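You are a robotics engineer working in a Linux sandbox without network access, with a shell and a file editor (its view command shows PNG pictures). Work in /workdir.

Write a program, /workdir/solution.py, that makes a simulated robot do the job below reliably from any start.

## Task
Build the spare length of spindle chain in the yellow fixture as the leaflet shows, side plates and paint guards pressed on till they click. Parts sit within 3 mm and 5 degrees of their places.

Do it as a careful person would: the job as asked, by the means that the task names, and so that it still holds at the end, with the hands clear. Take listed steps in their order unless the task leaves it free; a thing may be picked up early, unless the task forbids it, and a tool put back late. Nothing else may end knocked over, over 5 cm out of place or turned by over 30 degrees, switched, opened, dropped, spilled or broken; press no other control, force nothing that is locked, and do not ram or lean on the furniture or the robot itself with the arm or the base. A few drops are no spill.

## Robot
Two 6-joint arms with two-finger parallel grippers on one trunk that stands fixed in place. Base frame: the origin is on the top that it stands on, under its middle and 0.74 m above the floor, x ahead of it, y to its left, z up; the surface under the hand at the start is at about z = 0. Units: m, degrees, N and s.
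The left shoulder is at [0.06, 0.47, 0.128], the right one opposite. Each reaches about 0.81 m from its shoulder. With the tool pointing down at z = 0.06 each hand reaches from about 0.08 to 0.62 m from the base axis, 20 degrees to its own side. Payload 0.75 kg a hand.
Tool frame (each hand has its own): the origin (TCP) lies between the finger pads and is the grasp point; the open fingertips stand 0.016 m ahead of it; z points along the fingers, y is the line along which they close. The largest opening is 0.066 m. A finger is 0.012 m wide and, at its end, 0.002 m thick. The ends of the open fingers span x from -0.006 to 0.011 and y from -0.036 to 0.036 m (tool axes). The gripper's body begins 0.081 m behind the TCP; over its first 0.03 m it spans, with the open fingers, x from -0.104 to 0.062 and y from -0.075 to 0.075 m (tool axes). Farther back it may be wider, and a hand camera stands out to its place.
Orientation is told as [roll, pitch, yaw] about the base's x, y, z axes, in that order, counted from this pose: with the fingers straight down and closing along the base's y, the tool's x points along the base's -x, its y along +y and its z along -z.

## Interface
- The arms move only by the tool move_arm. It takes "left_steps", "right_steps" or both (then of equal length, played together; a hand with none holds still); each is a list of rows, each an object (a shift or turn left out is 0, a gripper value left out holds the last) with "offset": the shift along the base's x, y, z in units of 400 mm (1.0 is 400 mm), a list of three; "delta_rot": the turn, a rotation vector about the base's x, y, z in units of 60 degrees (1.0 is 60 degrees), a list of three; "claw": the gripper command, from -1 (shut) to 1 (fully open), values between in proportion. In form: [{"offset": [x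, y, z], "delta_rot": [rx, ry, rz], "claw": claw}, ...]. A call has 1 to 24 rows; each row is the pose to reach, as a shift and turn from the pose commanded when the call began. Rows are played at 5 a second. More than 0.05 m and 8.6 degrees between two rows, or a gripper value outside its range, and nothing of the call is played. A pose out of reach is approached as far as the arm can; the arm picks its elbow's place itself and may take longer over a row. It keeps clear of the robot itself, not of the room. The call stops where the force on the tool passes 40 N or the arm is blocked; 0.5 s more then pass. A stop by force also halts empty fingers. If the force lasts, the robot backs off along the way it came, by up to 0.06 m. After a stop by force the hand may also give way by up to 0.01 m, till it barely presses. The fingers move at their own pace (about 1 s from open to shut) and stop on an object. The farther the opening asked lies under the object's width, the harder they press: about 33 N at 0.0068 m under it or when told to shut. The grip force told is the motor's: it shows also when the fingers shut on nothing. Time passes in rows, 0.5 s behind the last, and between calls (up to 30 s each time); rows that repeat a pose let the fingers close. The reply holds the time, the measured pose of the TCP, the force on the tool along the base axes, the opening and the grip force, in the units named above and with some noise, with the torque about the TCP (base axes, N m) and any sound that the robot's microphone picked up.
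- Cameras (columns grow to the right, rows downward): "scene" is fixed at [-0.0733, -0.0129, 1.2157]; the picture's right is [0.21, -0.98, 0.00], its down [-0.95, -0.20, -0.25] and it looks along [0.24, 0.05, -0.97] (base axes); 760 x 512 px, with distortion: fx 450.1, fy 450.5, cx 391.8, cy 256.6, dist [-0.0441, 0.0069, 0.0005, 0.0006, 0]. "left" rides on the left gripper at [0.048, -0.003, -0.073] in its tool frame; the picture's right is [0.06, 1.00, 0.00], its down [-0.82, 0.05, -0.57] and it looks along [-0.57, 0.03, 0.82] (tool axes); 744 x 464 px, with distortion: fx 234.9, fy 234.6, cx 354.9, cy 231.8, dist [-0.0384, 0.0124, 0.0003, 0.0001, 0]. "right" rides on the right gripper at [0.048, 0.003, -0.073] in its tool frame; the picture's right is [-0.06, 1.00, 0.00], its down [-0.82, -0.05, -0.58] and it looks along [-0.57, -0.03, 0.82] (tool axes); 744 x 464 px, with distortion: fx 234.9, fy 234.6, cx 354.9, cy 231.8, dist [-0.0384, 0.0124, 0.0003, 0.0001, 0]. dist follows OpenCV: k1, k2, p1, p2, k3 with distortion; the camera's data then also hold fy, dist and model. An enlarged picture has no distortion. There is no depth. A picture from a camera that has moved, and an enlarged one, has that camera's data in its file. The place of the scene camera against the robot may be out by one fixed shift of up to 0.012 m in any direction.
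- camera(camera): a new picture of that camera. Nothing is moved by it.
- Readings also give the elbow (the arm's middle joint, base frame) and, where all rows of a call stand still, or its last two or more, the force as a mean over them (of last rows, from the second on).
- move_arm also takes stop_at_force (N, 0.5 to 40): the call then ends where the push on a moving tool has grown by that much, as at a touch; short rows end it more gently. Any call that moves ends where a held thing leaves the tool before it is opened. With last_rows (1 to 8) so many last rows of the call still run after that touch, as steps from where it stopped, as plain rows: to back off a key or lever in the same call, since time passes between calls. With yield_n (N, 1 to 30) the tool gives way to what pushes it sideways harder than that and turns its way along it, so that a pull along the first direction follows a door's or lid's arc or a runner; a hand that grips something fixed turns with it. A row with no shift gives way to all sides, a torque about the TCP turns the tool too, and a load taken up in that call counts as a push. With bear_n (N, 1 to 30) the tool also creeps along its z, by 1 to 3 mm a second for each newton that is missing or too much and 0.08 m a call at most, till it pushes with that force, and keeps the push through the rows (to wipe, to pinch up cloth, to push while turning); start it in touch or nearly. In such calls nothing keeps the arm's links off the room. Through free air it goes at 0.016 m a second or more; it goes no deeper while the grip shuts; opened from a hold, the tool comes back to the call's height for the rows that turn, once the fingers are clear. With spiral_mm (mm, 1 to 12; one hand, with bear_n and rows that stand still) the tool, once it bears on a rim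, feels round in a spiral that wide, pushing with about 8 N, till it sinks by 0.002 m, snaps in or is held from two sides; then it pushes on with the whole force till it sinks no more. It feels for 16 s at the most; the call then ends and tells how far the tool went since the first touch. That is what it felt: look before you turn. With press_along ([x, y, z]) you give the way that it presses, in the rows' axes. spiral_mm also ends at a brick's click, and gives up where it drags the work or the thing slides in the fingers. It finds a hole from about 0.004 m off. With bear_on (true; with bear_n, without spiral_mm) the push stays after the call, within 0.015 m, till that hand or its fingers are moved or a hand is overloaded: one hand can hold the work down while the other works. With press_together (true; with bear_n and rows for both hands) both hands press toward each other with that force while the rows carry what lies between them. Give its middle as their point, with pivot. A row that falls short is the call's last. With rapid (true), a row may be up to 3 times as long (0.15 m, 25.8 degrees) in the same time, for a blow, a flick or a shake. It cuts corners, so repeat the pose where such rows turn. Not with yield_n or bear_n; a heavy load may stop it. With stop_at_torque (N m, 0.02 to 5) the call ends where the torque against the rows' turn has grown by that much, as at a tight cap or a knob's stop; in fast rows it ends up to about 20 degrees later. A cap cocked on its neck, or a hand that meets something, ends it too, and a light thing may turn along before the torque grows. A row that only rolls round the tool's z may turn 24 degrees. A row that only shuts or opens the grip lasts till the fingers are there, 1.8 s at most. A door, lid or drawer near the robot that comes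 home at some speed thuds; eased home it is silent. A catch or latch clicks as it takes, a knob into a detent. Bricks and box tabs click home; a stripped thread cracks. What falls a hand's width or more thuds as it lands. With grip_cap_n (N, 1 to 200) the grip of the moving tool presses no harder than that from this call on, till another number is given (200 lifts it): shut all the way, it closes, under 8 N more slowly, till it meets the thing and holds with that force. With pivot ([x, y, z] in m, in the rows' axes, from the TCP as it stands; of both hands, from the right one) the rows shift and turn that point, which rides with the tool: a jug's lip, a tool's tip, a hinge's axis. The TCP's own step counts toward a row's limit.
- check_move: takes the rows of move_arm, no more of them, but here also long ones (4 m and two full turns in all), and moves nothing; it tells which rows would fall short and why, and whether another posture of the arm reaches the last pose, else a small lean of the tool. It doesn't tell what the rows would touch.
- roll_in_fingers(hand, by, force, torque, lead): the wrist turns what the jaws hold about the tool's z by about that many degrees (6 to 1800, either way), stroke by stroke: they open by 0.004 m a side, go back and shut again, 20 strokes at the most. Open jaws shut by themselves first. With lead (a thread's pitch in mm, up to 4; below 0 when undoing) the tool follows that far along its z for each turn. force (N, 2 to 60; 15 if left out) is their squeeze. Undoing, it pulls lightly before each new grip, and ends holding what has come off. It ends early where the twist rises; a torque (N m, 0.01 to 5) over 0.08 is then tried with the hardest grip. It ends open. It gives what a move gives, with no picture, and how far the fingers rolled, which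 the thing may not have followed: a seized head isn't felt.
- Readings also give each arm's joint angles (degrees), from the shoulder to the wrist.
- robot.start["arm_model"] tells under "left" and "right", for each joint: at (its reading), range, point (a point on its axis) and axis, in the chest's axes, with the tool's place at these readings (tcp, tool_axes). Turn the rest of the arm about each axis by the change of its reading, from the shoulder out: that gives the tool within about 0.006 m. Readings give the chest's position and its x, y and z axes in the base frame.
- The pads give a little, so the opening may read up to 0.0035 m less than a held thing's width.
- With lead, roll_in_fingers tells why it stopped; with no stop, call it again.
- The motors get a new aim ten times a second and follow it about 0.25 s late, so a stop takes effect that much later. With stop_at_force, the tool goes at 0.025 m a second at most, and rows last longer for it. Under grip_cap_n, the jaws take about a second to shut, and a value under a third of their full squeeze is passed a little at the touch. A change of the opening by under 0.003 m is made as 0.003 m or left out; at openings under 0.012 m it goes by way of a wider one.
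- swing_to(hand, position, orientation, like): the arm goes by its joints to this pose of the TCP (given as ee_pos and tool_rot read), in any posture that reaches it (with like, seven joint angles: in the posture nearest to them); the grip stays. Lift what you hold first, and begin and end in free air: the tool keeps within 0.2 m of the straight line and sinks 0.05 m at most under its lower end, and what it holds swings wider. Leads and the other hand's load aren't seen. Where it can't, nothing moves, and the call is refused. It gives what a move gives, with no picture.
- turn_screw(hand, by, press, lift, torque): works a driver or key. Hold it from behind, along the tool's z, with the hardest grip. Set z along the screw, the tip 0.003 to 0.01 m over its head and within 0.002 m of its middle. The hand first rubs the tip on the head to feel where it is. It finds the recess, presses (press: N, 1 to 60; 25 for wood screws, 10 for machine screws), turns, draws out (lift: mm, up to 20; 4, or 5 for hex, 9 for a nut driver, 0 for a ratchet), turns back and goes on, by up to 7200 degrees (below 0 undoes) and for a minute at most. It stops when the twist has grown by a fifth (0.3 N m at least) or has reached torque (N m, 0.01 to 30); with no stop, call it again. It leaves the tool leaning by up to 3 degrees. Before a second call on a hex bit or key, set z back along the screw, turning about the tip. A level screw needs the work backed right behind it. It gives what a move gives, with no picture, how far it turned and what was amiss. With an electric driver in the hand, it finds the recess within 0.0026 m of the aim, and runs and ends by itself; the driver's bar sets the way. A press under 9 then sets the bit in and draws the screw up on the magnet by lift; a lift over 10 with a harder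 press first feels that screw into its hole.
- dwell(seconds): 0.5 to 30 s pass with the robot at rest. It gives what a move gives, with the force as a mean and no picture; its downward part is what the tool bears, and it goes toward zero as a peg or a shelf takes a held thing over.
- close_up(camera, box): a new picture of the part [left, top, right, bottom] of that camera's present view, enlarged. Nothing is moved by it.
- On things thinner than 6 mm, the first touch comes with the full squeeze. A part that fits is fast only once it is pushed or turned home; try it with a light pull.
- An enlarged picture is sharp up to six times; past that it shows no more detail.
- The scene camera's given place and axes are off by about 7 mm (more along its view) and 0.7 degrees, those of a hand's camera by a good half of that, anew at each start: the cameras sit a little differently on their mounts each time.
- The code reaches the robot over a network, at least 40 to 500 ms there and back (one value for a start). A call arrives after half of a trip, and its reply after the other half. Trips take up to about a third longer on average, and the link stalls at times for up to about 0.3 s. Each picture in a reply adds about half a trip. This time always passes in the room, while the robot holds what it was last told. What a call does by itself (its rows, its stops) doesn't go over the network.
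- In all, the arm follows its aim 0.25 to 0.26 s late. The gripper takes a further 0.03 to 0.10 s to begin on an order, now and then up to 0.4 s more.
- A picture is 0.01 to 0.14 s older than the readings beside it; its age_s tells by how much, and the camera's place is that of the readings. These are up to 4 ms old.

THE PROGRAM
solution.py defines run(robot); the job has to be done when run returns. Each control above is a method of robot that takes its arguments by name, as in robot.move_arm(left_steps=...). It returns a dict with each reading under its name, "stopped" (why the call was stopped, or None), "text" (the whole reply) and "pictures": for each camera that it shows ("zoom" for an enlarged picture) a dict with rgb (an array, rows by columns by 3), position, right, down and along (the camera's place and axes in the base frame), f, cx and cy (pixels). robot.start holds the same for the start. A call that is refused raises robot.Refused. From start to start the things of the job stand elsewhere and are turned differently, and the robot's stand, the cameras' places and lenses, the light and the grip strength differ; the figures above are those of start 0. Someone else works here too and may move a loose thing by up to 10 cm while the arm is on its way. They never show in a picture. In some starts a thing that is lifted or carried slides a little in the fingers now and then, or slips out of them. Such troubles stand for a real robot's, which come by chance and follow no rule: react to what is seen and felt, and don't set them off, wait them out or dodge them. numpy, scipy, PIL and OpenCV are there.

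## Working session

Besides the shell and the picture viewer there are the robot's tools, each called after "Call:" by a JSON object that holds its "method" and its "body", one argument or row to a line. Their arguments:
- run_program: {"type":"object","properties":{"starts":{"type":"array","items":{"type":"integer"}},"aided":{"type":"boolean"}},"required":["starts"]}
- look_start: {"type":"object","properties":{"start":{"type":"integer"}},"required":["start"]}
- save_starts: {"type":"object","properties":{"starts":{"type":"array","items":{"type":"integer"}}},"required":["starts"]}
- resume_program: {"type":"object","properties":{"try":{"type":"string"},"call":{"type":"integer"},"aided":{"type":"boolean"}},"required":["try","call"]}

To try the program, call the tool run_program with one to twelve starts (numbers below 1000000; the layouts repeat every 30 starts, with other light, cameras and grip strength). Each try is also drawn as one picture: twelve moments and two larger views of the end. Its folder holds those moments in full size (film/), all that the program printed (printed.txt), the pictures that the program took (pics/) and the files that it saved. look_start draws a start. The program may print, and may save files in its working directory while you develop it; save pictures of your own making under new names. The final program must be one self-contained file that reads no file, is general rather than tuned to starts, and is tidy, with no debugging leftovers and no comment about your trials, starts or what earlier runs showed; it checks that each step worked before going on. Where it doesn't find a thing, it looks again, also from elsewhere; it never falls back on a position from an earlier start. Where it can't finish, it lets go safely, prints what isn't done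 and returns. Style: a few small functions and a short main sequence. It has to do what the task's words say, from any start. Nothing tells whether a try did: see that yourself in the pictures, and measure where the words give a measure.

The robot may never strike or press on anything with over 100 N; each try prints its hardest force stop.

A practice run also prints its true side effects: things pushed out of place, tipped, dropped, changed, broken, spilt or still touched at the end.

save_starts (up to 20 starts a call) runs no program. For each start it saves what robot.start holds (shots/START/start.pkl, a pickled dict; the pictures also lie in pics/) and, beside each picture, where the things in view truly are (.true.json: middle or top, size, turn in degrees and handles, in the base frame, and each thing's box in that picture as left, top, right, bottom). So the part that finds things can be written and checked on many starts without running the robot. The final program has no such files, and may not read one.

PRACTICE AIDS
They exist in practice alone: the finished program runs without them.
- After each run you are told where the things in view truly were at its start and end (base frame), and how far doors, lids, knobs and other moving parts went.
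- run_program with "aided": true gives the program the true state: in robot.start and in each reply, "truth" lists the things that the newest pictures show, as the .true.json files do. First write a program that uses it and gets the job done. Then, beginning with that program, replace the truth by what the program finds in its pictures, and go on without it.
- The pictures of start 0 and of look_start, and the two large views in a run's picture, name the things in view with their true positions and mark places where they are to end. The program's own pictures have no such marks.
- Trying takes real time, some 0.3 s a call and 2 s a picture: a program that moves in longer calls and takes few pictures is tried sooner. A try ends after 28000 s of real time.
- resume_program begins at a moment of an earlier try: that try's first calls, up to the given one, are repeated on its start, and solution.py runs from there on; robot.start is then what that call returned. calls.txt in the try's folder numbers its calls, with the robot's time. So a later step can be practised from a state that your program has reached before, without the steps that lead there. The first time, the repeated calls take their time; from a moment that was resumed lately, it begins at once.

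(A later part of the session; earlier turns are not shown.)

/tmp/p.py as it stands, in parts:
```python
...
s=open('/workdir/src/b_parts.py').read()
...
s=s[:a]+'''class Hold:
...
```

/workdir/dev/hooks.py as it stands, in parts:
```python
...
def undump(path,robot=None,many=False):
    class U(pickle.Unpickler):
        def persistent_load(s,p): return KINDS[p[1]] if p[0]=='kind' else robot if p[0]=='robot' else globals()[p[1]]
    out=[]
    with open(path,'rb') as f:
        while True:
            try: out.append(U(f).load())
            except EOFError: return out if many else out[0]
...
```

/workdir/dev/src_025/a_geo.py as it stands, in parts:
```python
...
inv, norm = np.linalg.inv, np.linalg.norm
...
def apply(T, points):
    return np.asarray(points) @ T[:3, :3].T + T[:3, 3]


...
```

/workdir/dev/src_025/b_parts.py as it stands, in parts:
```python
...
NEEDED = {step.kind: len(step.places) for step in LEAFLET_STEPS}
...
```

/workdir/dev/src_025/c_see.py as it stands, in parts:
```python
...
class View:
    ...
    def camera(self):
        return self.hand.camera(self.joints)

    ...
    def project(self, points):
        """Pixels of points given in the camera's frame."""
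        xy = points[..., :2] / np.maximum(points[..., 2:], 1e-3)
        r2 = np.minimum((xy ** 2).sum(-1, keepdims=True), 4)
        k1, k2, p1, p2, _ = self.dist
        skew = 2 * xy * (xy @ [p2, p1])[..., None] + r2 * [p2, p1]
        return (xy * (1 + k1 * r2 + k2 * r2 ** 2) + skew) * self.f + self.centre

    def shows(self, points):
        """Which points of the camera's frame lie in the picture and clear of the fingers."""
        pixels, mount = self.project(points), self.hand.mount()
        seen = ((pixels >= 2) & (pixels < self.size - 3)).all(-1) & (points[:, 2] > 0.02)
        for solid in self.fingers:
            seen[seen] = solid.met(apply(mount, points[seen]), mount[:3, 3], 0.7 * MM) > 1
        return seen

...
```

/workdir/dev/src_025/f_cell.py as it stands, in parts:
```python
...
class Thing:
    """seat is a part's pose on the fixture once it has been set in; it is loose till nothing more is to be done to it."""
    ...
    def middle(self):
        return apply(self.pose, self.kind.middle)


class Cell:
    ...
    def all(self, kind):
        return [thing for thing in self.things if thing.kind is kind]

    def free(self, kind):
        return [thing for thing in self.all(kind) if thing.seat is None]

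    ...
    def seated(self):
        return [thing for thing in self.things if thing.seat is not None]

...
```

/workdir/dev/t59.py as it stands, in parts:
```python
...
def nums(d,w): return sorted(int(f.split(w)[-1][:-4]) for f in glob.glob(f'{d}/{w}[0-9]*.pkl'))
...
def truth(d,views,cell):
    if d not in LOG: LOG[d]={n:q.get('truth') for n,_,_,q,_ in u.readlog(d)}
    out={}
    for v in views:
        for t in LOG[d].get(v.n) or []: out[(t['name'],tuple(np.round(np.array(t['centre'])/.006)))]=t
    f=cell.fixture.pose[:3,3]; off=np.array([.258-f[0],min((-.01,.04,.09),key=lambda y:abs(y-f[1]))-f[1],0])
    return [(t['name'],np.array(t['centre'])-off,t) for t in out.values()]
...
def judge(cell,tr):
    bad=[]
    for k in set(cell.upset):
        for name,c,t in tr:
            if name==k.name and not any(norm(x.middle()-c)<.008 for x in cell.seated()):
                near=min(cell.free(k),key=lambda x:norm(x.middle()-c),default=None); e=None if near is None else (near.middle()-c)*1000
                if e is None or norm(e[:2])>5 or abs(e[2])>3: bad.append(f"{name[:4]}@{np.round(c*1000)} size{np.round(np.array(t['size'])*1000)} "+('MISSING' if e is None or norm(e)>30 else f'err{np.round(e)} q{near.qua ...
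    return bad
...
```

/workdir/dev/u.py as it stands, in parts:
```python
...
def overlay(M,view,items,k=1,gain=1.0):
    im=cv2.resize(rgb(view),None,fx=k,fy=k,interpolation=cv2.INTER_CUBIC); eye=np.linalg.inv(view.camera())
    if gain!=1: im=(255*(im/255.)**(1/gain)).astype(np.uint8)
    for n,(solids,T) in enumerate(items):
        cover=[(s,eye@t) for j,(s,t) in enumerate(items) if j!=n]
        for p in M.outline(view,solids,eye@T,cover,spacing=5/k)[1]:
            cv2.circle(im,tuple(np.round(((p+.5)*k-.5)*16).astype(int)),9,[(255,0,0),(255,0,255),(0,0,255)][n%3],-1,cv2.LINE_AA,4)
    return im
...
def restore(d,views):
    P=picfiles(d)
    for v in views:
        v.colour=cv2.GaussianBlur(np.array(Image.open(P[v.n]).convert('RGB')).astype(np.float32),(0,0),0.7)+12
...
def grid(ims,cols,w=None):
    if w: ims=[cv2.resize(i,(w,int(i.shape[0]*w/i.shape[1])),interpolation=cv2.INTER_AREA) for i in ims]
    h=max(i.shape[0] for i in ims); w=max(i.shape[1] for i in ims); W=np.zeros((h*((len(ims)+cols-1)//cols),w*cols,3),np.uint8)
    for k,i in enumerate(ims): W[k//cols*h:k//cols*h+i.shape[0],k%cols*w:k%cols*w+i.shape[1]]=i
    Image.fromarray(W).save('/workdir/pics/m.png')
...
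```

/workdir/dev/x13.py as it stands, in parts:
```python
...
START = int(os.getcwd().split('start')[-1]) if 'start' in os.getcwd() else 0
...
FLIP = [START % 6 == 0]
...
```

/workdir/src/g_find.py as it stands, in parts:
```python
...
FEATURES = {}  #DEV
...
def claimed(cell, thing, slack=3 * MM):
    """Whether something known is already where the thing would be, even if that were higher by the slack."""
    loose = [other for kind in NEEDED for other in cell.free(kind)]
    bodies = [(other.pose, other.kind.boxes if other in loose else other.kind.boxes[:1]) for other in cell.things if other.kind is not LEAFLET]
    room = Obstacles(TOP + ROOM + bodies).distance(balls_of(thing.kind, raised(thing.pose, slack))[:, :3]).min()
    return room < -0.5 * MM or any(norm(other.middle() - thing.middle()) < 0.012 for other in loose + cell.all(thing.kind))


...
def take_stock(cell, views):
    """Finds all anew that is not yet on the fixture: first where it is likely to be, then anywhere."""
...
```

Call:
{"method": "run_program", "body": {
  "starts": [120,121,122,123,124,125,126,127,128,129,130,131],
  "aided": true
}}

```text
start 120: the program did not end by itself; ended at 1303 s after 627 calls; force stops 2, the hardest at 43 N; side effects: none; picture: runs/025_start120/film.png
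truly, at the start (base frame, m): pin link middle [0.056, 0.164, 0.023], turned -39.0 degrees; pin link middle [0.365, 0.145, 0.023], turned -176.0 degrees; pin link middle [0.122, 0.191, 0.023], turned -75.0 degrees; roller link middle [0.33, 0.03, 0.009], turned -71.0 degrees; roller link middle [0.318, 0.327, 0.009], turned -17.0 degrees; roller link middle [0.339, 0.222, 0.009], turned -78.0 degrees; roller link middle [0.541, -0.021, 0.009], turned -106.0 degrees; black spindle middle [0.444, 0.11, 0.077], turned 88.0 degrees; silver spindle middle [0.437, -0.09, 0.089], turned 88.0 degrees; black spindle middle [0.443, 0.06, 0.077], turned 88.0 degrees; black spindle middle [0.441, 0.01, 0.077], turned 88.0 degrees; silver spindle middle [0.436, -0.14, 0.089], turned 88.0 degrees; black spindle middle [0.439, -0.04, 0.077], turned 88.0 degrees; side plate middle [0.23, -0.137, 0.022], turned -77.0 degrees; side plate middle [0.275, -0.127, 0.022], turned -77.0 degrees; side plate middle [0.319, -0.117, 0.022], turned -77.0 degrees
truly, at the end (base frame, m): pin link middle [0.258, 0.09, 0.035], turned 91.0 degrees; pin link middle [0.258, 0.161, 0.035], turned 91.0 degrees; pin link middle [0.258, 0.019, 0.035], turned 90.0 degrees; roller link middle [0.258, 0.196, 0.024], turned -90.0 degrees; roller link middle [0.258, 0.055, 0.024], turned -91.0 degrees; roller link middle [0.258, 0.125, 0.024], turned -90.0 degrees; roller link middle [0.258, -0.015, 0.024], turned 91.0 degrees; black spindle middle [0.444, 0.11, 0.077], turned 88.0 degrees; silver spindle middle [0.437, -0.09, 0.089], turned 88.0 degrees; black spindle middle [0.443, 0.06, 0.077], turned 88.0 degrees; black spindle middle [0.441, 0.01, 0.077], turned 88.0 degrees; silver spindle middle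 [0.258, 0.037, 0.116], turned 130.0 degrees; black spindle middle [0.439, -0.04, 0.077], turned 88.0 degrees; side plate middle [0.258, 0.161, 0.035], turned 90.0 degrees; side plate middle [0.258, 0.019, 0.036], turned -91.0 degrees; side plate middle [0.258, 0.09, 0.04], turned -89.0 degrees
Trying again: the left arm stopped: dropped
Trying again: a side plate has not clicked
Trying again: a side plate has not clicked
Trying again: the right arm stopped: dropped
Trying again: the right arm stopped: stopped in row 9 (right hand): the held thing left the tool; the commanded pose is now the measured one

start 121: the program ran to its end; ended at 3486 s after 1269 calls; force stops 2, the hardest at 42 N; side effects: none; picture: runs/025_start121/film.png
truly, at the start (base frame, m): pin link middle [0.17, 0.048, 0.023], turned 111.0 degrees; pin link middle [0.318, 0.362, 0.023], turned -31.0 degrees; pin link middle [0.234, 0.355, 0.023], turned -151.0 degrees; roller link middle [0.346, 0.277, 0.009], turned -34.0 degrees; roller link middle [0.142, 0.147, 0.009], turned -113.0 degrees; roller link middle [0.335, 0.434, 0.009], turned 89.0 degrees; roller link middle [0.38, 0.372, 0.009], turned 62.0 degrees; black spindle middle [0.388, 0.148, 0.077], turned 88.0 degrees; silver spindle middle [0.381, -0.052, 0.089], turned 88.0 degrees; black spindle middle [0.386, 0.098, 0.077], turned 88.0 degrees; black spindle middle [0.384, 0.048, 0.077], turned 88.0 degrees; silver spindle middle [0.379, -0.102, 0.089], turned 88.0 degrees; black spindle middle [0.382, -0.002, 0.077], turned 88.0 degrees; side plate middle [0.181, -0.129, 0.022], turned -82.0 degrees; side plate middle [0.227, -0.122, 0.022], turned -82.0 degrees; side plate middle [0.272,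 -0.115, 0.022], turned -82.0 degrees
truly, at the end (base frame, m): pin link middle [0.258, 0.089, 0.035], turned 90.0 degrees; pin link middle [0.258, 0.16, 0.035], turned 89.0 degrees; pin link middle [0.258, 0.019, 0.035], turned 90.0 degrees; roller link middle [0.258, 0.125, 0.024], turned -90.0 degrees; roller link middle [0.258, 0.054, 0.024], turned -90.0 degrees; roller link middle [0.258, 0.195, 0.024], turned 91.0 degrees; roller link middle [0.258, -0.016, 0.024], turned 89.0 degrees; black spindle middle [0.259, 0.177, 0.103], turned -15.0 degrees; silver spindle middle [0.258, 0.142, 0.115], turned -3.0 degrees; black spindle middle [0.259, 0.001, 0.103], turned 113.0 degrees; black spindle middle [0.259, 0.072, 0.103], turned 87.0 degrees; silver spindle middle [0.259, 0.037, 0.115], turned 79.0 degrees; black spindle middle [0.258, 0.107, 0.103], turned -83.0 degrees; side plate middle [0.258, 0.019, 0.035], turned -90.0 degrees; side plate middle [0.258, 0.16, 0.035], turned -91.0 degrees; side plate middle [0.258, 0.089, 0.035], turned -90.0 degrees
Trying again: the left arm stopped: dropped
Trying again: the right arm stopped: dropped
Trying again: no hand can bring a side plate to its place
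Trying again: a side plate is not where it was
Trying again: a side plate is not where it was
Trying again: the fingers missed a side plate
Trying again: the fingers missed a side plate
Trying again: the fingers missed a side plate
Trying again: a side plate has not clicked
Trying again: a side plate has not clicked
Trying again: the right arm stopped: dropped
The chain is built.

start 122: the program ran to its end; ended at 3178 s after 1106 calls; force stops 0; side effects: none; picture: runs/025_start122/film.png
truly, at the start (base frame, m): pin link middle [0.337, 0.09, 0.023], turned 31.0 degrees; pin link middle [0.289, 0.205, 0.023], turned -126.0 degrees; pin link middle [0.125, 0.056, 0.023], turned -54.0 degrees; roller link middle [0.399, 0.117, 0.009], turned 95.0 degrees; roller link middle [0.141, -0.015, 0.009], turned -147.0 degrees; roller link middle [0.268, 0.331, 0.009], turned 131.0 degrees; roller link middle [0.089, 0.231, 0.009], turned -146.0 degrees; black spindle middle [0.436, -0.015, 0.077], turned 81.0 degrees; silver spindle middle [0.403, -0.213, 0.089], turned 81.0 degrees; black spindle middle [0.428, -0.065, 0.077], turned 81.0 degrees; black spindle middle [0.42, -0.114, 0.077], turned 81.0 degrees; silver spindle middle [0.395, -0.262, 0.089], turned 81.0 degrees; black spindle middle [0.411, -0.163, 0.077], turned 81.0 degrees; side plate middle [0.182, -0.222, 0.022], turned -97.0 degrees; side plate middle [0.228, -0.227, 0.022], turned -97.0 degrees; side plate middle [0.273, -0.233, 0.022], turned -97.0 degrees
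truly, at the end (base frame, m): pin link middle [0.257, -0.01, 0.035], turned -90.0 degrees; pin link middle [0.258, -0.081, 0.035], turned -90.0 degrees; pin link middle [0.258, 0.06, 0.035], turned -90.0 degrees; roller link middle [0.258, 0.095, 0.024], turned 90.0 degrees; roller link middle [0.258, -0.116, 0.024], turned -89.0 degrees; roller link middle [0.258, 0.025, 0.024], turned 90.0 degrees; roller link middle [0.258, -0.045, 0.024], turned 91.0 degrees; black spindle middle [0.436, -0.015, 0.077], turned 81.0 degrees; silver spindle middle [0.403, -0.213, 0.089], turned 81.0 degrees; black spindle middle [0.428, -0.065, 0.077], turned 81.0 degrees; black spindle middle [0.42, -0.114, 0.077], turned 81.0 degrees; silver spindle middle [0.395, -0.262, 0.089], turned 81.0 degrees; black spindle middle [0.411, -0.163, 0.077], turned 81.0 degrees; side plate middle [0.257, -0.01, 0.035], turned -90.0 degrees; side plate middle [0.234, 0.037, 0.014], turned 96.0 degrees; side plate middle [0.258, -0.081, 0.035], turned -90.0 degrees
Trying again: the left arm stopped: dropped
Trying again: the right arm stopped: dropped
Trying again: the fingers missed a side plate
Trying again: a side plate is not to be found
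Trying again: a side plate is not to be found
Trying again: a side plate is not where it was
Trying again: a side plate is not where it was
Trying again: a side plate is not where it was
Trying again: a side plate is not where it was
Trying again: no hand can bring a side plate to its place
Trying again: a side plate is not where it was
Trying again: a side plate is not where it was
Trying again: a side plate is not to be found
Trying again: no hand can bring a side plate to its place
Trying again: no hand can bring a side plate to its place
Trying again: a side plate is not to be found
Trying again: a side plate is not where it was
Not done: 1 x side plate, 2 x silver spindle, 4 x black spindle, 4 x paint guard

start 123: the program ran to its end; ended at 2428 s after 1050 calls; force stops 0; side effects: none; picture: runs/025_start123/film.png
truly, at the start (base frame, m): pin link middle [0.161, 0.027, 0.023], turned -29.0 degrees; pin link middle [0.45, 0.156, 0.023], turned 9.0 degrees; pin link middle [0.435, 0.212, 0.023], turned 95.0 degrees; roller link middle [0.091, 0.164, 0.009], turned 2.0 degrees; roller link middle [0.261, 0.235, 0.009], turned -36.0 degrees; roller link middle [0.343, 0.068, 0.009], turned -88.0 degrees; roller link middle [0.188, 0.239, 0.009], turned -92.0 degrees; black spindle middle [0.447, 0.047, 0.077], turned 81.0 degrees; silver spindle middle [0.416, -0.151, 0.089], turned 81.0 degrees; black spindle middle [0.439, -0.003, 0.077], turned 81.0 degrees; black spindle middle [0.431, -0.052, 0.077], turned 81.0 degrees; silver spindle middle [0.408, -0.2, 0.089], turned 81.0 degrees; black spindle middle [0.424, -0.102, 0.077], turned 81.0 degrees; side plate middle [0.163, -0.175, 0.022], turned -104.0 degrees; side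 plate middle [0.208, -0.186, 0.022], turned -104.0 degrees; side plate middle [0.253, -0.197, 0.022], turned -104.0 degrees
truly, at the end (base frame, m): pin link middle [0.258, 0.11, 0.035], turned 88.0 degrees; pin link middle [0.258, -0.03, 0.035], turned 90.0 degrees; pin link middle [0.258, 0.04, 0.035], turned -90.0 degrees; roller link middle [0.258, 0.146, 0.024], turned -89.0 degrees; roller link middle [0.258, -0.065, 0.024], turned -90.0 degrees; roller link middle [0.258, 0.005, 0.024], turned -90.0 degrees; roller link middle [0.258, 0.075, 0.024], turned -89.0 degrees; black spindle middle [0.258, 0.127, 0.103], turned -2.0 degrees; silver spindle middle [0.257, 0.092, 0.115], turned 50.0 degrees; black spindle middle [0.258, 0.022, 0.103], turned 124.0 degrees; black spindle middle [0.259, 0.057, 0.103], turned 114.0 degrees; silver spindle middle [0.258, -0.012, 0.115], turned 145.0 degrees; black spindle middle [0.258, -0.047, 0.103], turned 89.0 degrees; side plate middle [0.258, -0.03, 0.035], turned -91.0 degrees; side plate middle [0.258, 0.11, 0.035], turned 88.0 degrees; side plate middle [0.258, 0.04, 0.035], turned -91.0 degrees
Trying again: the left arm stopped: dropped
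Trying again: the left arm stopped: stopped in row 6 (left hand): the held thing left the tool; the commanded pose is now the measured one
Trying again: the left arm stopped: stopped in row 6 (left hand): the held thing left the tool; the commanded pose is now the measured one
Trying again: the right arm stopped: dropped
Trying again: the right arm stopped: dropped
Trying again: the left arm stopped: stopped in row 13 (left hand): the held thing left the tool; the commanded pose is now the measured one
Trying again: the right arm stopped: stopped in row 18 (right hand): the held thing left the tool; the commanded pose is now the measured one
Trying again: the left arm stopped: stopped in row 8 (left hand): the held thing left the tool; the commanded pose is now the measured one
The chain is built.

start 124: the program ran to its end; ended at 1422 s after 714 calls; force stops 0; side effects: none; picture: runs/025_start124/film.png
truly, at the start (base frame, m): pin link middle [0.234, 0.278, 0.023], turned -112.0 degrees; pin link middle [0.202, -0.064, 0.023], turned -34.0 degrees; pin link middle [0.167, 0.304, 0.023], turned -171.0 degrees; roller link middle [0.249, 0.194, 0.009], turned 125.0 degrees; roller link middle [0.159, 0.01, 0.009], turned 112.0 degrees; roller link middle [0.143, 0.134, 0.009], turned -168.0 degrees; roller link middle [0.34, 0.016, 0.009], turned 36.0 degrees; black spindle middle [0.413, -0.017, 0.077], turned 91.0 degrees; silver spindle middle [0.417, -0.217, 0.089], turned 91.0 degrees; black spindle middle [0.414, -0.067, 0.077], turned 91.0 degrees; black spindle middle [0.415, -0.117, 0.077], turned 91.0 degrees; silver spindle middle [0.418, -0.267, 0.089], turned 91.0 degrees; black spindle middle [0.416, -0.167, 0.077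], turned 91.0 degrees; side plate middle [0.101, -0.225, 0.022], turned -99.0 degrees; side plate middle [0.146, -0.232, 0.022], turned -99.0 degrees; side plate middle [0.192, -0.239, 0.022], turned -99.0 degrees
truly, at the end (base frame, m): pin link middle [0.258, 0.06, 0.035], turned -91.0 degrees; pin link middle [0.259, -0.08, 0.035], turned -90.0 degrees; pin link middle [0.258, -0.01, 0.035], turned 90.0 degrees; roller link middle [0.258, -0.115, 0.024], turned -90.0 degrees; roller link middle [0.258, 0.095, 0.024], turned 89.0 degrees; roller link middle [0.258, 0.025, 0.024], turned 90.0 degrees; roller link middle [0.258, -0.045, 0.024], turned 91.0 degrees; black spindle middle [0.258, 0.077, 0.103], turned 33.0 degrees; silver spindle middle [0.257, 0.042, 0.115], turned 59.0 degrees; black spindle middle [0.259, -0.028, 0.103], turned 12.0 degrees; black spindle middle [0.258, 0.007, 0.103], turned 103.0 degrees; silver spindle middle [0.259, -0.063, 0.115], turned 60.0 degrees; black spindle middle [0.259, -0.097, 0.103], turned 180.0 degrees; side plate middle [0.258, -0.01, 0.035], turned -90.0 degrees; side plate middle [0.258, 0.06, 0.035], turned 89.0 degrees; side plate middle [0.259, -0.08, 0.035], turned -90.0 degrees
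Trying again: the right arm stopped: dropped
Trying again: the right arm stopped: dropped
Trying again: the right arm stopped: dropped
The chain is built.

start 125: the program ran to its end; ended at 1754 s after 892 calls; force stops 0; side effects: none; picture: runs/025_start125/film.png
truly, at the start (base frame, m): pin link middle [0.134, 0.234, 0.023], turned -129.0 degrees; pin link middle [0.418, 0.066, 0.023], turned -28.0 degrees; pin link middle [0.34, -0.143, 0.023], turned 61.0 degrees; roller link middle [0.33, 0.017, 0.009], turned 71.0 degrees; roller link middle [0.22, 0.312, 0.009], turned -113.0 degrees; roller link middle [0.29, 0.349, 0.009], turned 46.0 degrees; roller link middle [0.338, 0.271, 0.009], turned 94.0 degrees; black spindle middle [0.443, -0.032, 0.077], turned 87.0 degrees; silver spindle middle [0.432, -0.232, 0.089], turned 87.0 degrees; black spindle middle [0.44, -0.082, 0.077], turned 87.0 degrees; black spindle middle [0.437, -0.132, 0.077], turned 87.0 degrees; silver spindle middle [0.429, -0.282, 0.089], turned 87.0 degrees; black spindle middle [0.434, -0.182, 0.077], turned 87.0 degrees; side plate middle [0.251, -0.248, 0.022], turned -89.0 degrees; side plate middle [0.297, -0.247, 0.022], turned -89.0 degrees; side plate middle [0.343, -0.245, 0.022], turned -89.0 degrees
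truly, at the end (base frame, m): pin link middle [0.259, -0.009, 0.035], turned 90.0 degrees; pin link middle [0.258, 0.06, 0.035], turned -91.0 degrees; pin link middle [0.258, -0.08, 0.035], turned -90.0 degrees; roller link middle [0.258, -0.115, 0.024], turned 89.0 degrees; roller link middle [0.258, -0.045, 0.024], turned 89.0 degrees; roller link middle [0.258, 0.026, 0.024], turned -90.0 degrees; roller link middle [0.258, 0.096, 0.024], turned 90.0 degrees; black spindle middle [0.259, 0.078, 0.103], turned 17.0 degrees; silver spindle middle [0.259, -0.062, 0.115], turned 159.0 degrees; black spindle middle [0.259, -0.027, 0.103], turned 59.0 degrees; black spindle middle [0.259, 0.008, 0.103], turned 88.0 degrees; silver spindle middle [0.258, 0.043, 0.115], turned 172.0 degrees; black spindle middle [0.258, -0.097, 0.103], turned 133.0 degrees; side plate middle [0.259, -0.009, 0.035], turned -90.0 degrees; side plate middle [0.258, -0.08, 0.035], turned -90.0 degrees; side plate middle [0.258, 0.06, 0.035], turned 90.0 degrees
Trying again: the left arm stopped: dropped
Trying again: a roller link is not where it was
Trying again: the right arm stopped: dropped
Trying again: the right arm stopped: stopped in row 9 (right hand): the held thing left the tool; the commanded pose is now the measured one
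Trying again: the left arm stopped: dropped
Trying again: the right arm stopped: stopped in row 12 (right hand): the held thing left the tool; the commanded pose is now the measured one
Trying again: the left arm stopped: stopped in row 4 (left hand): the held thing left the tool; the commanded pose is now the measured one
The chain is built.

start 126: the program ran to its end; ended at 2735 s after 988 calls; force stops 0; side effects: none; picture: runs/025_start126/film.png
truly, at the start (base frame, m): pin link middle [0.2, 0.156, 0.023], turned -50.0 degrees; pin link middle [0.369, 0.058, 0.023], turned -161.0 degrees; pin link middle [0.136, 0.215, 0.023], turned -109.0 degrees; roller link middle [0.331, 0.153, 0.009], turned 44.0 degrees; roller link middle [0.33, 0.29, 0.009], turned 57.0 degrees; roller link middle [0.33, 0.429, 0.009], turned 152.0 degrees; roller link middle [0.197, 0.367, 0.009], turned 11.0 degrees; black spindle middle [0.446, 0.109, 0.077], turned 89.0 degrees; silver spindle middle [0.444, -0.091, 0.089], turned 89.0 degrees; black spindle middle [0.445, 0.059, 0.077], turned 89.0 degrees; black spindle middle [0.445, 0.009, 0.077], turned 89.0 degrees; silver spindle middle [0.443, -0.141, 0.089], turned 89.0 degrees; black spindle middle [0.444, -0.041, 0.077], turned 89.0 degrees; side plate middle [0.285, -0.154, 0.022], turned -88.0 degrees; side plate middle [0.331, -0.152, 0.022], turned -88.0 degrees; side plate middle [0.377, -0.15, 0.022], turned -88.0 degrees
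truly, at the end (base frame, m): pin link middle [0.258, 0.16, 0.035], turned 90.0 degrees; pin link middle [0.258, 0.02, 0.035], turned -90.0 degrees; pin link middle [0.258, 0.09, 0.035], turned -90.0 degrees; roller link middle [0.258, 0.125, 0.024], turned 90.0 degrees; roller link middle [0.259, 0.055, 0.024], turned 90.0 degrees; roller link middle [0.258, 0.196, 0.024], turned 89.0 degrees; roller link middle [0.258, -0.016, 0.024], turned 89.0 degrees; black spindle middle [0.446, 0.109, 0.077], turned 89.0 degrees; silver spindle middle [0.444, -0.091, 0.089], turned 89.0 degrees; black spindle middle [0.445, 0.059, 0.077], turned 89.0 degrees; black spindle middle [0.445, 0.009, 0.077], turned 89.0 degrees; silver spindle middle [0.443, -0.141, 0.089], turned 89.0 degrees; black spindle middle [0.444, -0.041, 0.077], turned 89.0 degrees; side plate middle [0.258, 0.16, 0.035], turned 89.0 degrees; side plate middle [0.258, 0.02, 0.035], turned -90.0 degrees; side plate middle [0.258, 0.09, 0.035], turned -90.0 degrees
Trying again: the right arm stopped: stopped in row 6 (right hand): the held thing left the tool; the commanded pose is now the measured one
Trying again: a side plate is not where it was
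Trying again: a side plate has slipped out of the fingers
Trying again: a side plate is not to be found
Trying again: no hand can bring a side plate to its place
Trying again: no hand can bring a side plate to its place
Trying again: no hand can bring a side plate to its place
Trying again: a side plate is not where it was
Trying again: no hand can bring a side plate to its place
Trying again: a side plate is not where it was
Trying again: no hand can bring a side plate to its place
Trying again: no hand can bring a side plate to its place
Trying again: no hand can bring a side plate to its place
Trying again: no hand can bring a side plate to its place
Trying again: a side plate is not where it was
Not done: 1 x side plate, 2 x silver spindle, 4 x black spindle, 4 x paint guard

start 127: the program did not end by itself; ended at 647 s after 317 calls; force stops 0; side effects: none; picture: runs/025_start127/film.png
truly, at the start (base frame, m): pin link middle [0.093, 0.023, 0.023], turned -151.0 degrees; pin link middle [0.319, 0.041, 0.023], turned 73.0 degrees; pin link middle [0.132, 0.092, 0.023], turned -167.0 degrees; roller link middle [0.414, 0.133, 0.009], turned -105.0 degrees; roller link middle [0.452, -0.163, 0.009], turned -160.0 degrees; roller link middle [0.433, 0.22, 0.009], turned -96.0 degrees; roller link middle [0.427, 0.06, 0.009], turned -28.0 degrees; black spindle middle [0.379, -0.029, 0.077], turned 91.0 degrees; silver spindle middle [0.382, -0.229, 0.089], turned 91.0 degrees; black spindle middle [0.38, -0.079, 0.077], turned 91.0 degrees; black spindle middle [0.381, -0.129, 0.077], turned 91.0 degrees; silver spindle middle [0.383, -0.279, 0.089], turned 91.0 degrees; black spindle middle [0.382, -0.179, 0.077], turned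 91.0 degrees; side plate middle [0.219, -0.215, 0.022], turned -121.0 degrees; side plate middle [0.258, -0.238, 0.022], turned -121.0 degrees; side plate middle [0.298, -0.262, 0.022], turned -121.0 degrees
truly, at the end (base frame, m): pin link middle [0.258, -0.081, 0.035], turned 90.0 degrees; pin link middle [0.258, -0.01, 0.035], turned 90.0 degrees; pin link middle [0.258, 0.06, 0.035], turned -90.0 degrees; roller link middle [0.258, 0.024, 0.024], turned -90.0 degrees; roller link middle [0.258, -0.115, 0.024], turned -90.0 degrees; roller link middle [0.258, 0.095, 0.024], turned -90.0 degrees; roller link middle [0.258, -0.046, 0.024], turned -90.0 degrees; black spindle middle [0.379, -0.029, 0.077], turned 91.0 degrees; silver spindle middle [0.382, -0.229, 0.089], turned 91.0 degrees; black spindle middle [0.38, -0.079, 0.077], turned 91.0 degrees; black spindle middle [0.381, -0.129, 0.077], turned 91.0 degrees; silver spindle middle [0.383, -0.279, 0.089], turned 91.0 degrees; black spindle middle [0.382, -0.179, 0.077], turned 91.0 degrees; side plate middle [0.219, -0.215, 0.022], turned -121.0 degrees; side plate middle [0.258, -0.08, 0.036], turned -88.0 degrees; side plate middle [0.297, -0.262, 0.022], turned -121.0 degrees
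Trying again: the right arm stopped: dropped
Trying again: the right arm stopped: dropped

start 128: the program ran to its end; ended at 2583 s after 896 calls; force stops 0; side effects: none; picture: runs/025_start128/film.png
truly, at the start (base frame, m): pin link middle [0.379, 0.262, 0.023], turned -41.0 degrees; pin link middle [0.115, 0.213, 0.023], turned -40.0 degrees; pin link middle [0.138, 0.013, 0.023], turned -171.0 degrees; roller link middle [0.311, -0.048, 0.009], turned 86.0 degrees; roller link middle [0.141, -0.039, 0.009], turned -140.0 degrees; roller link middle [0.261, 0.229, 0.009], turned 84.0 degrees; roller link middle [0.437, 0.068, 0.009], turned -80.0 degrees; black spindle middle [0.407, -0.045, 0.077], turned 99.0 degrees; silver spindle middle [0.44, -0.242, 0.089], turned 99.0 degrees; black spindle middle [0.415, -0.094, 0.077], turned 99.0 degrees; black spindle middle [0.424, -0.143, 0.077], turned 99.0 degrees; silver spindle middle [0.448, -0.291, 0.089], turned 99.0 degrees; black spindle middle [0.432, -0.192, 0.077], turned 99.0 degrees; side plate middle [0.228, -0.266, 0.022], turned -87.0 degrees; side plate middle [0.274, -0.264, 0.022], turned -87.0 degrees; side plate middle [0.32, -0.261, 0.022], turned -87.0 degrees
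truly, at the end (base frame, m): pin link middle [0.258, 0.06, 0.035], turned -90.0 degrees; pin link middle [0.214, -0.009, 0.012], turned -91.0 degrees; pin link middle [0.258, -0.081, 0.035], turned 91.0 degrees; roller link middle [0.311, -0.048, 0.009], turned 86.0 degrees; roller link middle [0.141, -0.039, 0.009], turned -140.0 degrees; roller link middle [0.261, 0.229, 0.009], turned 84.0 degrees; roller link middle [0.437, 0.068, 0.009], turned -80.0 degrees; black spindle middle [0.407, -0.045, 0.077], turned 99.0 degrees; silver spindle middle [0.44, -0.242, 0.089], turned 99.0 degrees; black spindle middle [0.415, -0.094, 0.077], turned 99.0 degrees; black spindle middle [0.424, -0.143, 0.077], turned 99.0 degrees; silver spindle middle [0.448, -0.291, 0.089], turned 99.0 degrees; black spindle middle [0.432, -0.192, 0.077], turned 99.0 degrees; side plate middle [0.228, -0.266, 0.022], turned -87.0 degrees; side plate middle [0.274, -0.264, 0.022], turned -87.0 degrees; side plate middle [0.32, -0.261, 0.022], turned -87.0 degrees
Trying again: the left arm stopped: dropped
Trying again: a pin link is not where it was
Trying again: a pin link is not to be found
Trying again: a pin link is not where it was
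Trying again: a pin link is not where it was
Trying again: a pin link is not to be found
Trying again: a pin link is not to be found
Trying again: a pin link is not where it was
Trying again: a pin link is not where it was
Trying again: a pin link is not to be found
Trying again: a pin link is not to be found
Trying again: a pin link is not to be found
Trying again: no hand can bring a pin link to its place
Trying again: a pin link is not where it was
Trying again: a pin link is not where it was
Trying again: a pin link is not where it was
Not done: 1 x pin link, 4 x roller link, 3 x side plate, 2 x silver spindle, 4 x black spindle, 4 x paint guard

start 129: the program ran to its end; ended at 3055 s after 1201 calls; force stops 0; side effects: none; picture: runs/025_start129/film.png
truly, at the start (base frame, m): pin link middle [0.07, 0.294, 0.023], turned 114.0 degrees; pin link middle [0.354, 0.259, 0.023], turned 10.0 degrees; pin link middle [0.121, 0.196, 0.023], turned 138.0 degrees; roller link middle [0.33, 0.315, 0.009], turned -30.0 degrees; roller link middle [0.363, 0.166, 0.009], turned -105.0 degrees; roller link middle [0.198, 0.387, 0.009], turned -46.0 degrees; roller link middle [0.347, 0.087, 0.009], turned 26.0 degrees; silver spindle middle [0.444, -0.065, 0.089], turned 92.0 degrees; black spindle middle [0.438, 0.085, 0.077], turned 92.0 degrees; black spindle middle [0.44, 0.035, 0.077], turned 92.0 degrees; silver spindle middle [0.446, -0.115, 0.089], turned 92.0 degrees; black spindle middle [0.442, -0.015, 0.077], turned 92.0 degrees; side plate middle [0.247, -0.14, 0.022], turned -105.0 degrees; side plate middle [0.292, -0.152, 0.022], turned -105.0 degrees; side plate middle [0.336, -0.163, 0.022], turned -105.0 degrees; paint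 guard middle [0.165, 0.132, 0.01], turned -65.0 degrees
truly, at the end (base frame, m): pin link middle [0.258, 0.02, 0.035], turned 90.0 degrees; pin link middle [0.258, 0.09, 0.035], turned 90.0 degrees; pin link middle [0.258, 0.16, 0.035], turned -89.0 degrees; roller link middle [0.259, 0.125, 0.024], turned -90.0 degrees; roller link middle [0.258, 0.195, 0.024], turned 90.0 degrees; roller link middle [0.258, 0.055, 0.024], turned 90.0 degrees; roller link middle [0.258, -0.016, 0.024], turned 90.0 degrees; black spindle middle [0.436, 0.135, 0.077], turned 92.0 degrees; silver spindle middle [0.444, -0.065, 0.089], turned 92.0 degrees; black spindle middle [0.439, 0.086, 0.077], turned 91.0 degrees; black spindle middle [0.44, 0.035, 0.077], turned 92.0 degrees; silver spindle middle [0.446, -0.115, 0.089], turned 92.0 degrees; black spindle middle [0.442, -0.015, 0.077], turned 92.0 degrees; side plate middle [0.258, 0.09, 0.038], turned -90.0 degrees; side plate middle [0.258, 0.02, 0.035], turned -90.0 degrees; paint guard middle [0.165, 0.132, 0.01], turned -65.0 degrees
Trying again: a roller link is not where it was
Trying again: the left arm stopped: dropped
Trying again: the right arm stopped: dropped
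Trying again: a side plate does not go in
Trying again: a side plate is not to be found
Trying again: a side plate is not to be found
Trying again: a side plate is not to be found
Trying again: a side plate is not to be found
Trying again: a side plate is not to be found
Trying again: a side plate is not to be found
Trying again: no hand can bring a side plate to its place
Trying again: no hand can bring a side plate to its place
Trying again: no hand can bring a side plate to its place
Trying again: the fingers missed a side plate
Trying again: no hand can bring a side plate to its place
Trying again: a side plate is not where it was
Trying again: no hand can bring a side plate to its place
Trying again: a side plate is not where it was
Not done: 1 x side plate, 2 x silver spindle, 4 x black spindle, 4 x paint guard

start 130: the program ran to its end; ended at 5156 s after 1756 calls; force stops 0; side effects: none; picture: runs/025_start130/film.png
truly, at the start (base frame, m): pin link middle [0.157, -0.107, 0.023], turned 10.0 degrees; pin link middle [0.325, 0.192, 0.023], turned -128.0 degrees; pin link middle [0.014, 0.127, 0.023], turned 131.0 degrees; roller link middle [0.117, 0.118, 0.009], turned 26.0 degrees; roller link middle [0.391, 0.154, 0.009], turned -138.0 degrees; roller link middle [0.092, 0.053, 0.009], turned -20.0 degrees; roller link middle [0.338, -0.085, 0.009], turned 147.0 degrees; black spindle middle [0.415, 0.017, 0.077], turned 93.0 degrees; silver spindle middle [0.426, -0.183, 0.089], turned 93.0 degrees; black spindle middle [0.417, -0.033, 0.077], turned 93.0 degrees; black spindle middle [0.42, -0.083, 0.077], turned 93.0 degrees; silver spindle middle [0.429, -0.233, 0.089], turned 93.0 degrees; black spindle middle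 [0.423, -0.133, 0.077], turned 93.0 degrees; side plate middle [0.255, -0.255, 0.022], turned -94.0 degrees; side plate middle [0.301, -0.258, 0.022], turned -94.0 degrees; side plate middle [0.346, -0.262, 0.022], turned -94.0 degrees
truly, at the end (base frame, m): pin link middle [0.258, -0.08, 0.035], turned -90.0 degrees; pin link middle [0.258, -0.01, 0.035], turned 90.0 degrees; pin link middle [0.257, 0.061, 0.035], turned 90.0 degrees; roller link middle [0.258, 0.026, 0.024], turned 91.0 degrees; roller link middle [0.257, 0.096, 0.024], turned 90.0 degrees; roller link middle [0.258, -0.045, 0.024], turned 90.0 degrees; roller link middle [0.258, -0.115, 0.024], turned 90.0 degrees; black spindle middle [0.415, 0.017, 0.077], turned 93.0 degrees; silver spindle middle [0.426, -0.183, 0.089], turned 93.0 degrees; black spindle middle [0.417, -0.033, 0.077], turned 93.0 degrees; black spindle middle [0.42, -0.083, 0.077], turned 93.0 degrees; silver spindle middle [0.429, -0.233, 0.089], turned 93.0 degrees; black spindle middle [0.423, -0.133, 0.077], turned 93.0 degrees; side plate middle [0.258, -0.08, 0.035], turned -90.0 degrees; side plate middle [0.257, 0.061, 0.036], turned -89.0 degrees; side plate middle [0.258, -0.01, 0.035], turned 90.0 degrees
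Trying again: the left arm stopped: stopped in row 8 (left hand): the held thing left the tool; the commanded pose is now the measured one
Trying again: a pin link is not to be found
Trying again: a pin link is not to be found
Trying again: a pin link is not to be found
Trying again: a pin link is not to be found
Trying again: a pin link is not to be found
Trying again: a pin link is not where it was
Trying again: a pin link is not where it was
Trying again: the right arm stopped: dropped
Trying again: a pin link is not where it was
Trying again: the left arm stopped: stopped in row 6 (left hand): the held thing left the tool; the commanded pose is now the measured one
Trying again: no hand can bring a pin link to its place
Trying again: the right arm stopped: dropped
Trying again: a side plate is not where it was
Trying again: the left arm stopped: stopped in row 6 (left hand): the held thing left the tool; the commanded pose is now the measured one
Trying again: a side plate is not to be found
Trying again: a side plate is not where it was
Trying again: no hand can bring a side plate to its place
Trying again: a side plate is not where it was
Trying again: a side plate is not where it was
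Trying again: no hand can bring a side plate to its place
Trying again: a side plate is not to be found
Trying again: a side plate is not where it was
Trying again: no hand can bring a side plate to its place
Trying again: a side plate is not where it was
Trying again: a side plate is not where it was
Trying again: a side plate is not to be found
Not done: 1 x side plate, 2 x silver spindle, 4 x black spindle, 4 x paint guard

start 131: the program ran to its end; ended at 1364 s after 768 calls; force stops 0; side effects: none; picture: runs/025_start131/film.png
truly, at the start (base frame, m): pin link middle [0.14, -0.01, 0.023], turned 133.0 degrees; pin link middle [0.446, 0.265, 0.023], turned -120.0 degrees; pin link middle [0.401, 0.167, 0.023], turned -2.0 degrees; roller link middle [0.364, 0.083, 0.009], turned 2.0 degrees; roller link middle [0.431, 0.101, 0.009], turned 136.0 degrees; roller link middle [0.217, 0.25, 0.009], turned 50.0 degrees; roller link middle [0.22, 0.169, 0.009], turned 85.0 degrees; black spindle middle [0.439, 0.035, 0.077], turned 89.0 degrees; silver spindle middle [0.434, -0.165, 0.089], turned 89.0 degrees; black spindle middle [0.438, -0.015, 0.077], turned 89.0 degrees; black spindle middle [0.436, -0.065, 0.077], turned 89.0 degrees; silver spindle middle [0.433, -0.215, 0.089], turned 89.0 degrees; black spindle middle [0.435, -0.115, 0.077], turned 89.0 degrees; side plate middle [0.167, -0.26, 0.022], turned -90.0 degrees; side plate middle [0.213, -0.259, 0.022], turned -90.0 degrees; side plate middle [0.259, -0.259, 0.022], turned -90.0 degrees
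truly, at the end (base frame, m): pin link middle [0.258, -0.08, 0.035], turned 89.0 degrees; pin link middle [0.258, -0.009, 0.035], turned -90.0 degrees; pin link middle [0.258, 0.06, 0.035], turned 90.0 degrees; roller link middle [0.258, 0.025, 0.024], turned -90.0 degrees; roller link middle [0.258, -0.045, 0.024], turned 90.0 degrees; roller link middle [0.258, -0.115, 0.024], turned -90.0 degrees; roller link middle [0.258, 0.096, 0.024], turned 91.0 degrees; black spindle middle [0.259, 0.078, 0.103], turned 19.0 degrees; silver spindle middle [0.259, 0.043, 0.115], turned 70.0 degrees; black spindle middle [0.258, -0.027, 0.103], turned 30.0 degrees; black spindle middle [0.258, 0.009, 0.103], turned 55.0 degrees; silver spindle middle [0.259, -0.062, 0.115], turned 134.0 degrees; black spindle middle [0.258, -0.097, 0.103], turned 132.0 degrees; side plate middle [0.258, 0.06, 0.035], turned 89.0 degrees; side plate middle [0.258, -0.009, 0.035], turned -90.0 degrees; side plate middle [0.258, -0.08, 0.035], turned -91.0 degrees
Trying again: the left arm stopped: dropped
Trying again: the left arm stopped: dropped
Trying again: a paint guard is not where it was
Trying again: a paint guard is not where it was
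The chain is built.
```

```bash
cd /workdir; for s in 120 127; do d=runs/025_start$s; ls $d | grep -v "^o[0-9]\|^cell" | tr '\n' ' '; echo; tail -3 $d/printed.txt; tail -3 $d/calls.txt | cut -c1-200; tail -4 $d/notes.txt | cut -c1-200; cat $d/crash.txt 2>/dev/null; ls -l --time-style=full-iso $d/log.pkl $d/film.png | cut -c25-; done; free -m; dmesg 2>/dev/null | tail -5
```

```text
calls.txt film film.png log.pkl notes.txt pics printed.txt solution.py survey27.pkl survey316.pkl survey525.pkl survey63.pkl survey85.pkl views.pkl 
Trying again: a side plate has not clicked
Trying again: the right arm stopped: dropped
Trying again: the right arm stopped: stopped in row 9 (right hand): the held thing left the tool; the commanded pose is now the measured one
625 1299.0 s camera
626 1302.2 s move_arm
627 1302.4 s camera
574 1196s measure seat=[-0.4 0.5 -0.2 0.0 0.0 0.0] off=[2.1 -0.2 26.5 -0.2 -1.2 -0.0]
575 1198s DROP silver spindle [258.7 33.7 142.7]
576 1199s TROUBLE the right arm stopped: dropped 
579 1204s TROUBLE the right arm stopped: stopped in row 9 (right hand): the held thing left the tool; the commanded pose is now the measured one 
 1418565 1970-01-01 00:00:00.000000000 +0000 runs/025_start120/film.png
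 2776661 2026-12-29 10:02:42.564892898 +0000 runs/025_start120/log.pkl
calls.txt film film.png log.pkl notes.txt pics printed.txt solution.py survey182.pkl survey27.pkl survey295.pkl views.pkl 
Trying again: the right arm stopped: dropped
Trying again: the right arm stopped: dropped
315 643.7 s camera
316 646.7 s move_arm
317 646.9 s camera
268 523s DROP side plate [256.9 -83.5 62.4]
269 524s TROUBLE the right arm stopped: dropped 
295 573s stock [('fix', 258, -15, 18, 0.0), ('rac', 380, -159, 6, 0.65), ('tra', 258, -244, 11, 0.55), ('lea', 567, 173, 133, 0.52), ('pai', 212, 197, 10, 0.95), ('pai', 346, 106, 11, 0.94), ('pai', 3
295 573s pairs [0.3 0.5 0.6 0.5 1.1 0.5 0.3 0.3 0.4 0.2]
 1415746 1970-01-01 00:00:00.000000000 +0000 runs/025_start127/film.png
 1399806 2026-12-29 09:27:08.124988754 +0000 runs/025_start127/log.pkl
               total        used        free      shared  buff/cache   available
Mem:            3984         389        3222          13         621        3595
Swap:              0           0           0
```

```bash
cd /workdir && cat > dev/ev.sh <<'EOF'
#!/bin/bash
# events of a try: ev.sh RUN START [from call] [to call]
awk -v a=${3:-0} -v b=${4:-99999} '$1>=a && $1<=b' /workdir/runs/$1_start$2/notes.txt | grep -E " (TAKE|DROP|FLIP|NUDGE|TROUBLE|PRESS|stock|gripped|laid) |PLACED|pushed" | python3 -c "
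import sys,re
for l in sys.stdin:
    if ' stock ' in l:
        h,x=l.split(' stock '); x=eval(x); l=h+' stock '+' '.join('%s(%d,%d,%d q%.2f)'%t for t in x if t[0] in '${5:-sid}'.split(','))
    print(re.sub(r'\.\d(?=[ \]])','',l.strip())[:150])"
EOF
chmod +x dev/ev.sh; dev/ev.sh 025 126 200 560 sid; echo; dev/ev.sh 025 130 1000 1400 sid
```

```text
203 417s gripped 11.50 miss=[-2 -0 0 0 0 0] F=[0 1 3]
209 432s laid F=[1 -5 8] off=[0 0 1 -0 -0 0]
211 436s FLIP True
235 489s stock sid(326,-148,22 q0.88) sid(372,-146,22 q0.84) sid(152,-114,2 q0.68)
235 489s TAKE side plate right 0 1.93 [326 -147 22] [253 23 33]
242 530s gripped 10.40 miss=[1 0 0 0 -0 0] F=[-0 0 6]
255 550s PLACED side plate 0.70 off=[0 -0 0 -0 0 -0]
255 550s PRESS side plate left 1.37 [-66 30 -10 0 69 112] [0 3 2 -0 0 0]
269 578s TAKE side plate right 3 3.09 [372 -145 22] [253 94 33]
278 597s gripped 10.40 miss=[0 0 1 0 0 0] F=[0 -0 3]
292 621s PLACED side plate 0.63 off=[1 -0 0 -0 -0 -0]
292 621s PRESS side plate left 1.17 [-62 19 7 -0 62 -62] [0 2 2 0 -0 0]
305 646s TAKE side plate right 24 9.47 [152 -114 1] [166 33 0]
313 662s gripped 49.80 miss=[0 4 3 -0 -0 -0] F=[-3 -2 9]
315 667s TROUBLE the right arm stopped: stopped in row 6 (right hand): the held thing left the tool; the commanded pose is now the measured one
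340 720s stock sid(161,-34,1 q0.72)
340 720s TAKE side plate left 18 4.03 [161 -33 1] [253 164 33]
344 759s TROUBLE a side plate is not where it was
390 862s stock sid(136,-97,1 q0.73)
390 862s TAKE side plate right 24 10.47 [135 -97 1] [133 33 0]
397 904s gripped 49.60 miss=[-0 4 1 -0 -0 -0] F=[0 1 7]
402 913s laid F=[0 -0 2] off=[0 0 -1 -0 -0 -0]
404 916s TAKE side plate left 18 3.58 [133 33 1] [253 164 33]
412 932s gripped 10.40 miss=[-1 -0 2 0 0 0] F=[-0 3 11]
424 954s TROUBLE a side plate has slipped out of the fingers
450 1009s stock
471 1086s stock
471 1086s TROUBLE a side plate is not to be found
516 1212s stock sid(585,-191,16 q0.43)
516 1212s TROUBLE no hand can bring a side plate to its place

1006 2774s gripped 10.40 miss=[-0 -5 2 0 -0 0] F=[-3 1 9]
1014 2789s TROUBLE the left arm stopped: stopped in row 6 (left hand): the held thing left the tool; the commanded pose is now the measured one
1062 2902s stock
1062 2902s TROUBLE a side plate is not to be found
1109 3038s stock sid(24,-296,12 q0.48)
1109 3038s TAKE side plate right 52 19.43 [24 -296 11] [171 33 8]
1112 3074s TROUBLE a side plate is not where it was
1157 3178s stock sid(-19,-298,22 q0.59)
1157 3178s NUDGE side plate right -1.94 [-18 -297 21] [17 32 0]
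1160 3217s   pushed miss=[0 1 -6] F=[0 0 0] stop=False
1161 3220s   pushed miss=[0 0 -4] F=[0 -1 0] stop=False
1162 3222s TROUBLE no hand can bring a side plate to its place
1208 3329s stock sid(30,-295,17 q0.58)
1208 3329s TAKE side plate right 6 5.11 [30 -295 16] [260 60 33]
1211 3366s TROUBLE a side plate is not where it was
1255 3472s stock sid(-32,-294,20 q0.45)
1255 3472s TAKE side plate right 6 3.59 [-31 -293 19] [260 60 33]
1258 3511s TROUBLE a side plate is not where it was
1305 3622s stock sid(-37,-293,24 q0.64)
1305 3622s NUDGE side plate right -2.00 [-36 -293 23] [-36 -5 0]
1308 3662s   pushed miss=[0 2 -4] F=[1 1 1] stop=False
1309 3665s   pushed miss=[0 2 -4] F=[1 -2 0] stop=False
1310 3667s TROUBLE no hand can bring a side plate to its place
1357 3780s stock sid(12,-289,20 q0.59)
1357 3780s NUDGE side plate right -1.91 [11 -289 19] [-36 -3 0]
1360 3819s   pushed miss=[-0 2 -4] F=[-0 -0 0] stop=False
1361 3822s   pushed miss=[1 2 -4] F=[0 -1 -0] stop=False
1385 3877s stock
```

```bash
cd /workdir && cat > dev/t75.py <<'EOF'
"""finder on run 025+: t75.py [-p] RUN:START:SURVEYCALL ..."""
import sys; sys.path.insert(0,'/workdir/dev')
from t59 import *
def load(a):
    r,s,n=a.split(':'); d=f'/workdir/runs/{r}_start{s}'; after,views=undump(f'{d}/survey{n}.pkl')
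    cell=undump(f'{d}/cell{max(k for k in nums(d,"cell") if k<views[0].n)}.pkl'); cell.hands=after.hands; cell.upset=after.upset; cell.first_views=after.first_views; cell.vacated=after.vacated; cell.doubt=after.doubt
    for k,p in after.upset.items():
        if cell.free(k) and len(cell.all(k))==NEEDED[k]:
            v=[T for kk,T in cell.vacated if kk is k]
            if v and (k is list(after.upset)[-1] or len(after.all(k))<NEEDED[k]): cell.things.remove(min(cell.free(k),key=lambda t:norm(t.pose-v[-1])))
    u.restore(d,views+cell.first_views); return d,cell,after,views,truth(d,views,after)
def sheet(views,cell,c,items,n=4):
    vs=sorted([v for v in views if v.shows(apply(inv(v.camera()),c[None]))[0]],key=lambda v:norm(v.camera()[:3,3]-c))[:n]; ims=[]
    for v in vs+vs[:n-len(vs)]:
        p=v.project(apply(inv(v.camera()),c[None]))[0]; ims.append(cv2.getRectSubPix(u.overlay(M,v,items,3,1.2),(280,220),tuple(float(x) for x in p*3)))
    return ims
if __name__=='__main__':
    import resource; ims=[]
    for a in [x for x in sys.argv[1:] if x[0]!='-']:
        d,cell,after,views,tr=load(a); t0=time.time(); take_stock(cell,views); b=judge(cell,tr)
        print(a,'%d views %.0fs %dMB'%(len(views),time.time()-t0,resource.getrusage(0).ru_maxrss/1024),'OK' if not b else b,flush=True)
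        for kind in cell.upset:
            cs=[c for name,c,t in tr if name==kind.name and not any(norm(x.middle()-c)<.008 for x in cell.seated())]
            if not any(x.startswith(kind.name[:4]) for x in b): continue
            c=max(cs,key=lambda c:min([norm(t.middle()-c) for t in cell.free(kind)]+[1])); top=[]
            for k,T,q in sorted([f for f in cell.found if f[0] is kind],key=lambda f:-f[2]):
                m=apply(T,k.middle)
                if all(norm(m-x)>.006 for x in top) and (len(top)<3 or len(top)<6 and norm(m-c)<.02) and not any(norm(m-t.middle())<.012 for t in cell.seated()):
                    top.append(m); print('     %.2f'%q,np.round(m*1000),'up%.2f'%T[2,2],np.round(FEATURES.get(T.tobytes(),[0]),2),'USED'*any(t.pose is T for t in cell.things),'claimed'*bool(claimed(cell,Thing(k,T))))
            if '-p' in sys.argv: ims+=sheet(views,cell,c,[(t.kind.solids,t.pose) for t in cell.free(kind)])
    if ims: u.grid(ims,4)
EOF
rm -f pics/m.png; ls runs/025_start{122,128,129,130}/survey* | sed 's/.*start//; s/survey//; s/.pkl//' | tr '\n' ' '; python3 dev/t75.py -p 025:126:450 025:130:1062
```

```text
122/1005 122/1033 122/1056 122/106 122/1102 122/27 122/361 122/420 122/465 122/510 122/558 122/607 122/656 122/706 122/758 122/806 122/857 122/902 122/953 122/981 128/112 128/162 128/207 128/258 128/27 128/309 128/337 128/359 128/382 128/405 128/450 128/500 128/549 128/577 128/601 128/624 128/647 128/692 128/738 128/791 128/842 128/892 129/1054 129/1101 129/1150 129/116 129/1196 129/194 129/27 129/335 129/357 129/494 129/561 129/584 129/607 129/630 129/676 129/722 129/769 129/815 129/861 129/905 129/952 129/998 130/1062 130/1109 130/111 130/1157 130/1208 130/1255 130/1305 130/1357 130/1385 130/1406 130/1429 130/1452 130/1502 130/1554 130/156 130/1582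 130/1606 130/1634 130/1657 130/1683 130/1706 130/1755 130/179 130/204 130/228 130/27 130/275 130/320 130/367 130/413 130/465 130/515 130/582 130/632 130/681 130/733 130/87 130/998 025:126:450 10 views 57s 436MB OK
025:130:1062 20 views 73s 647MB OK
```

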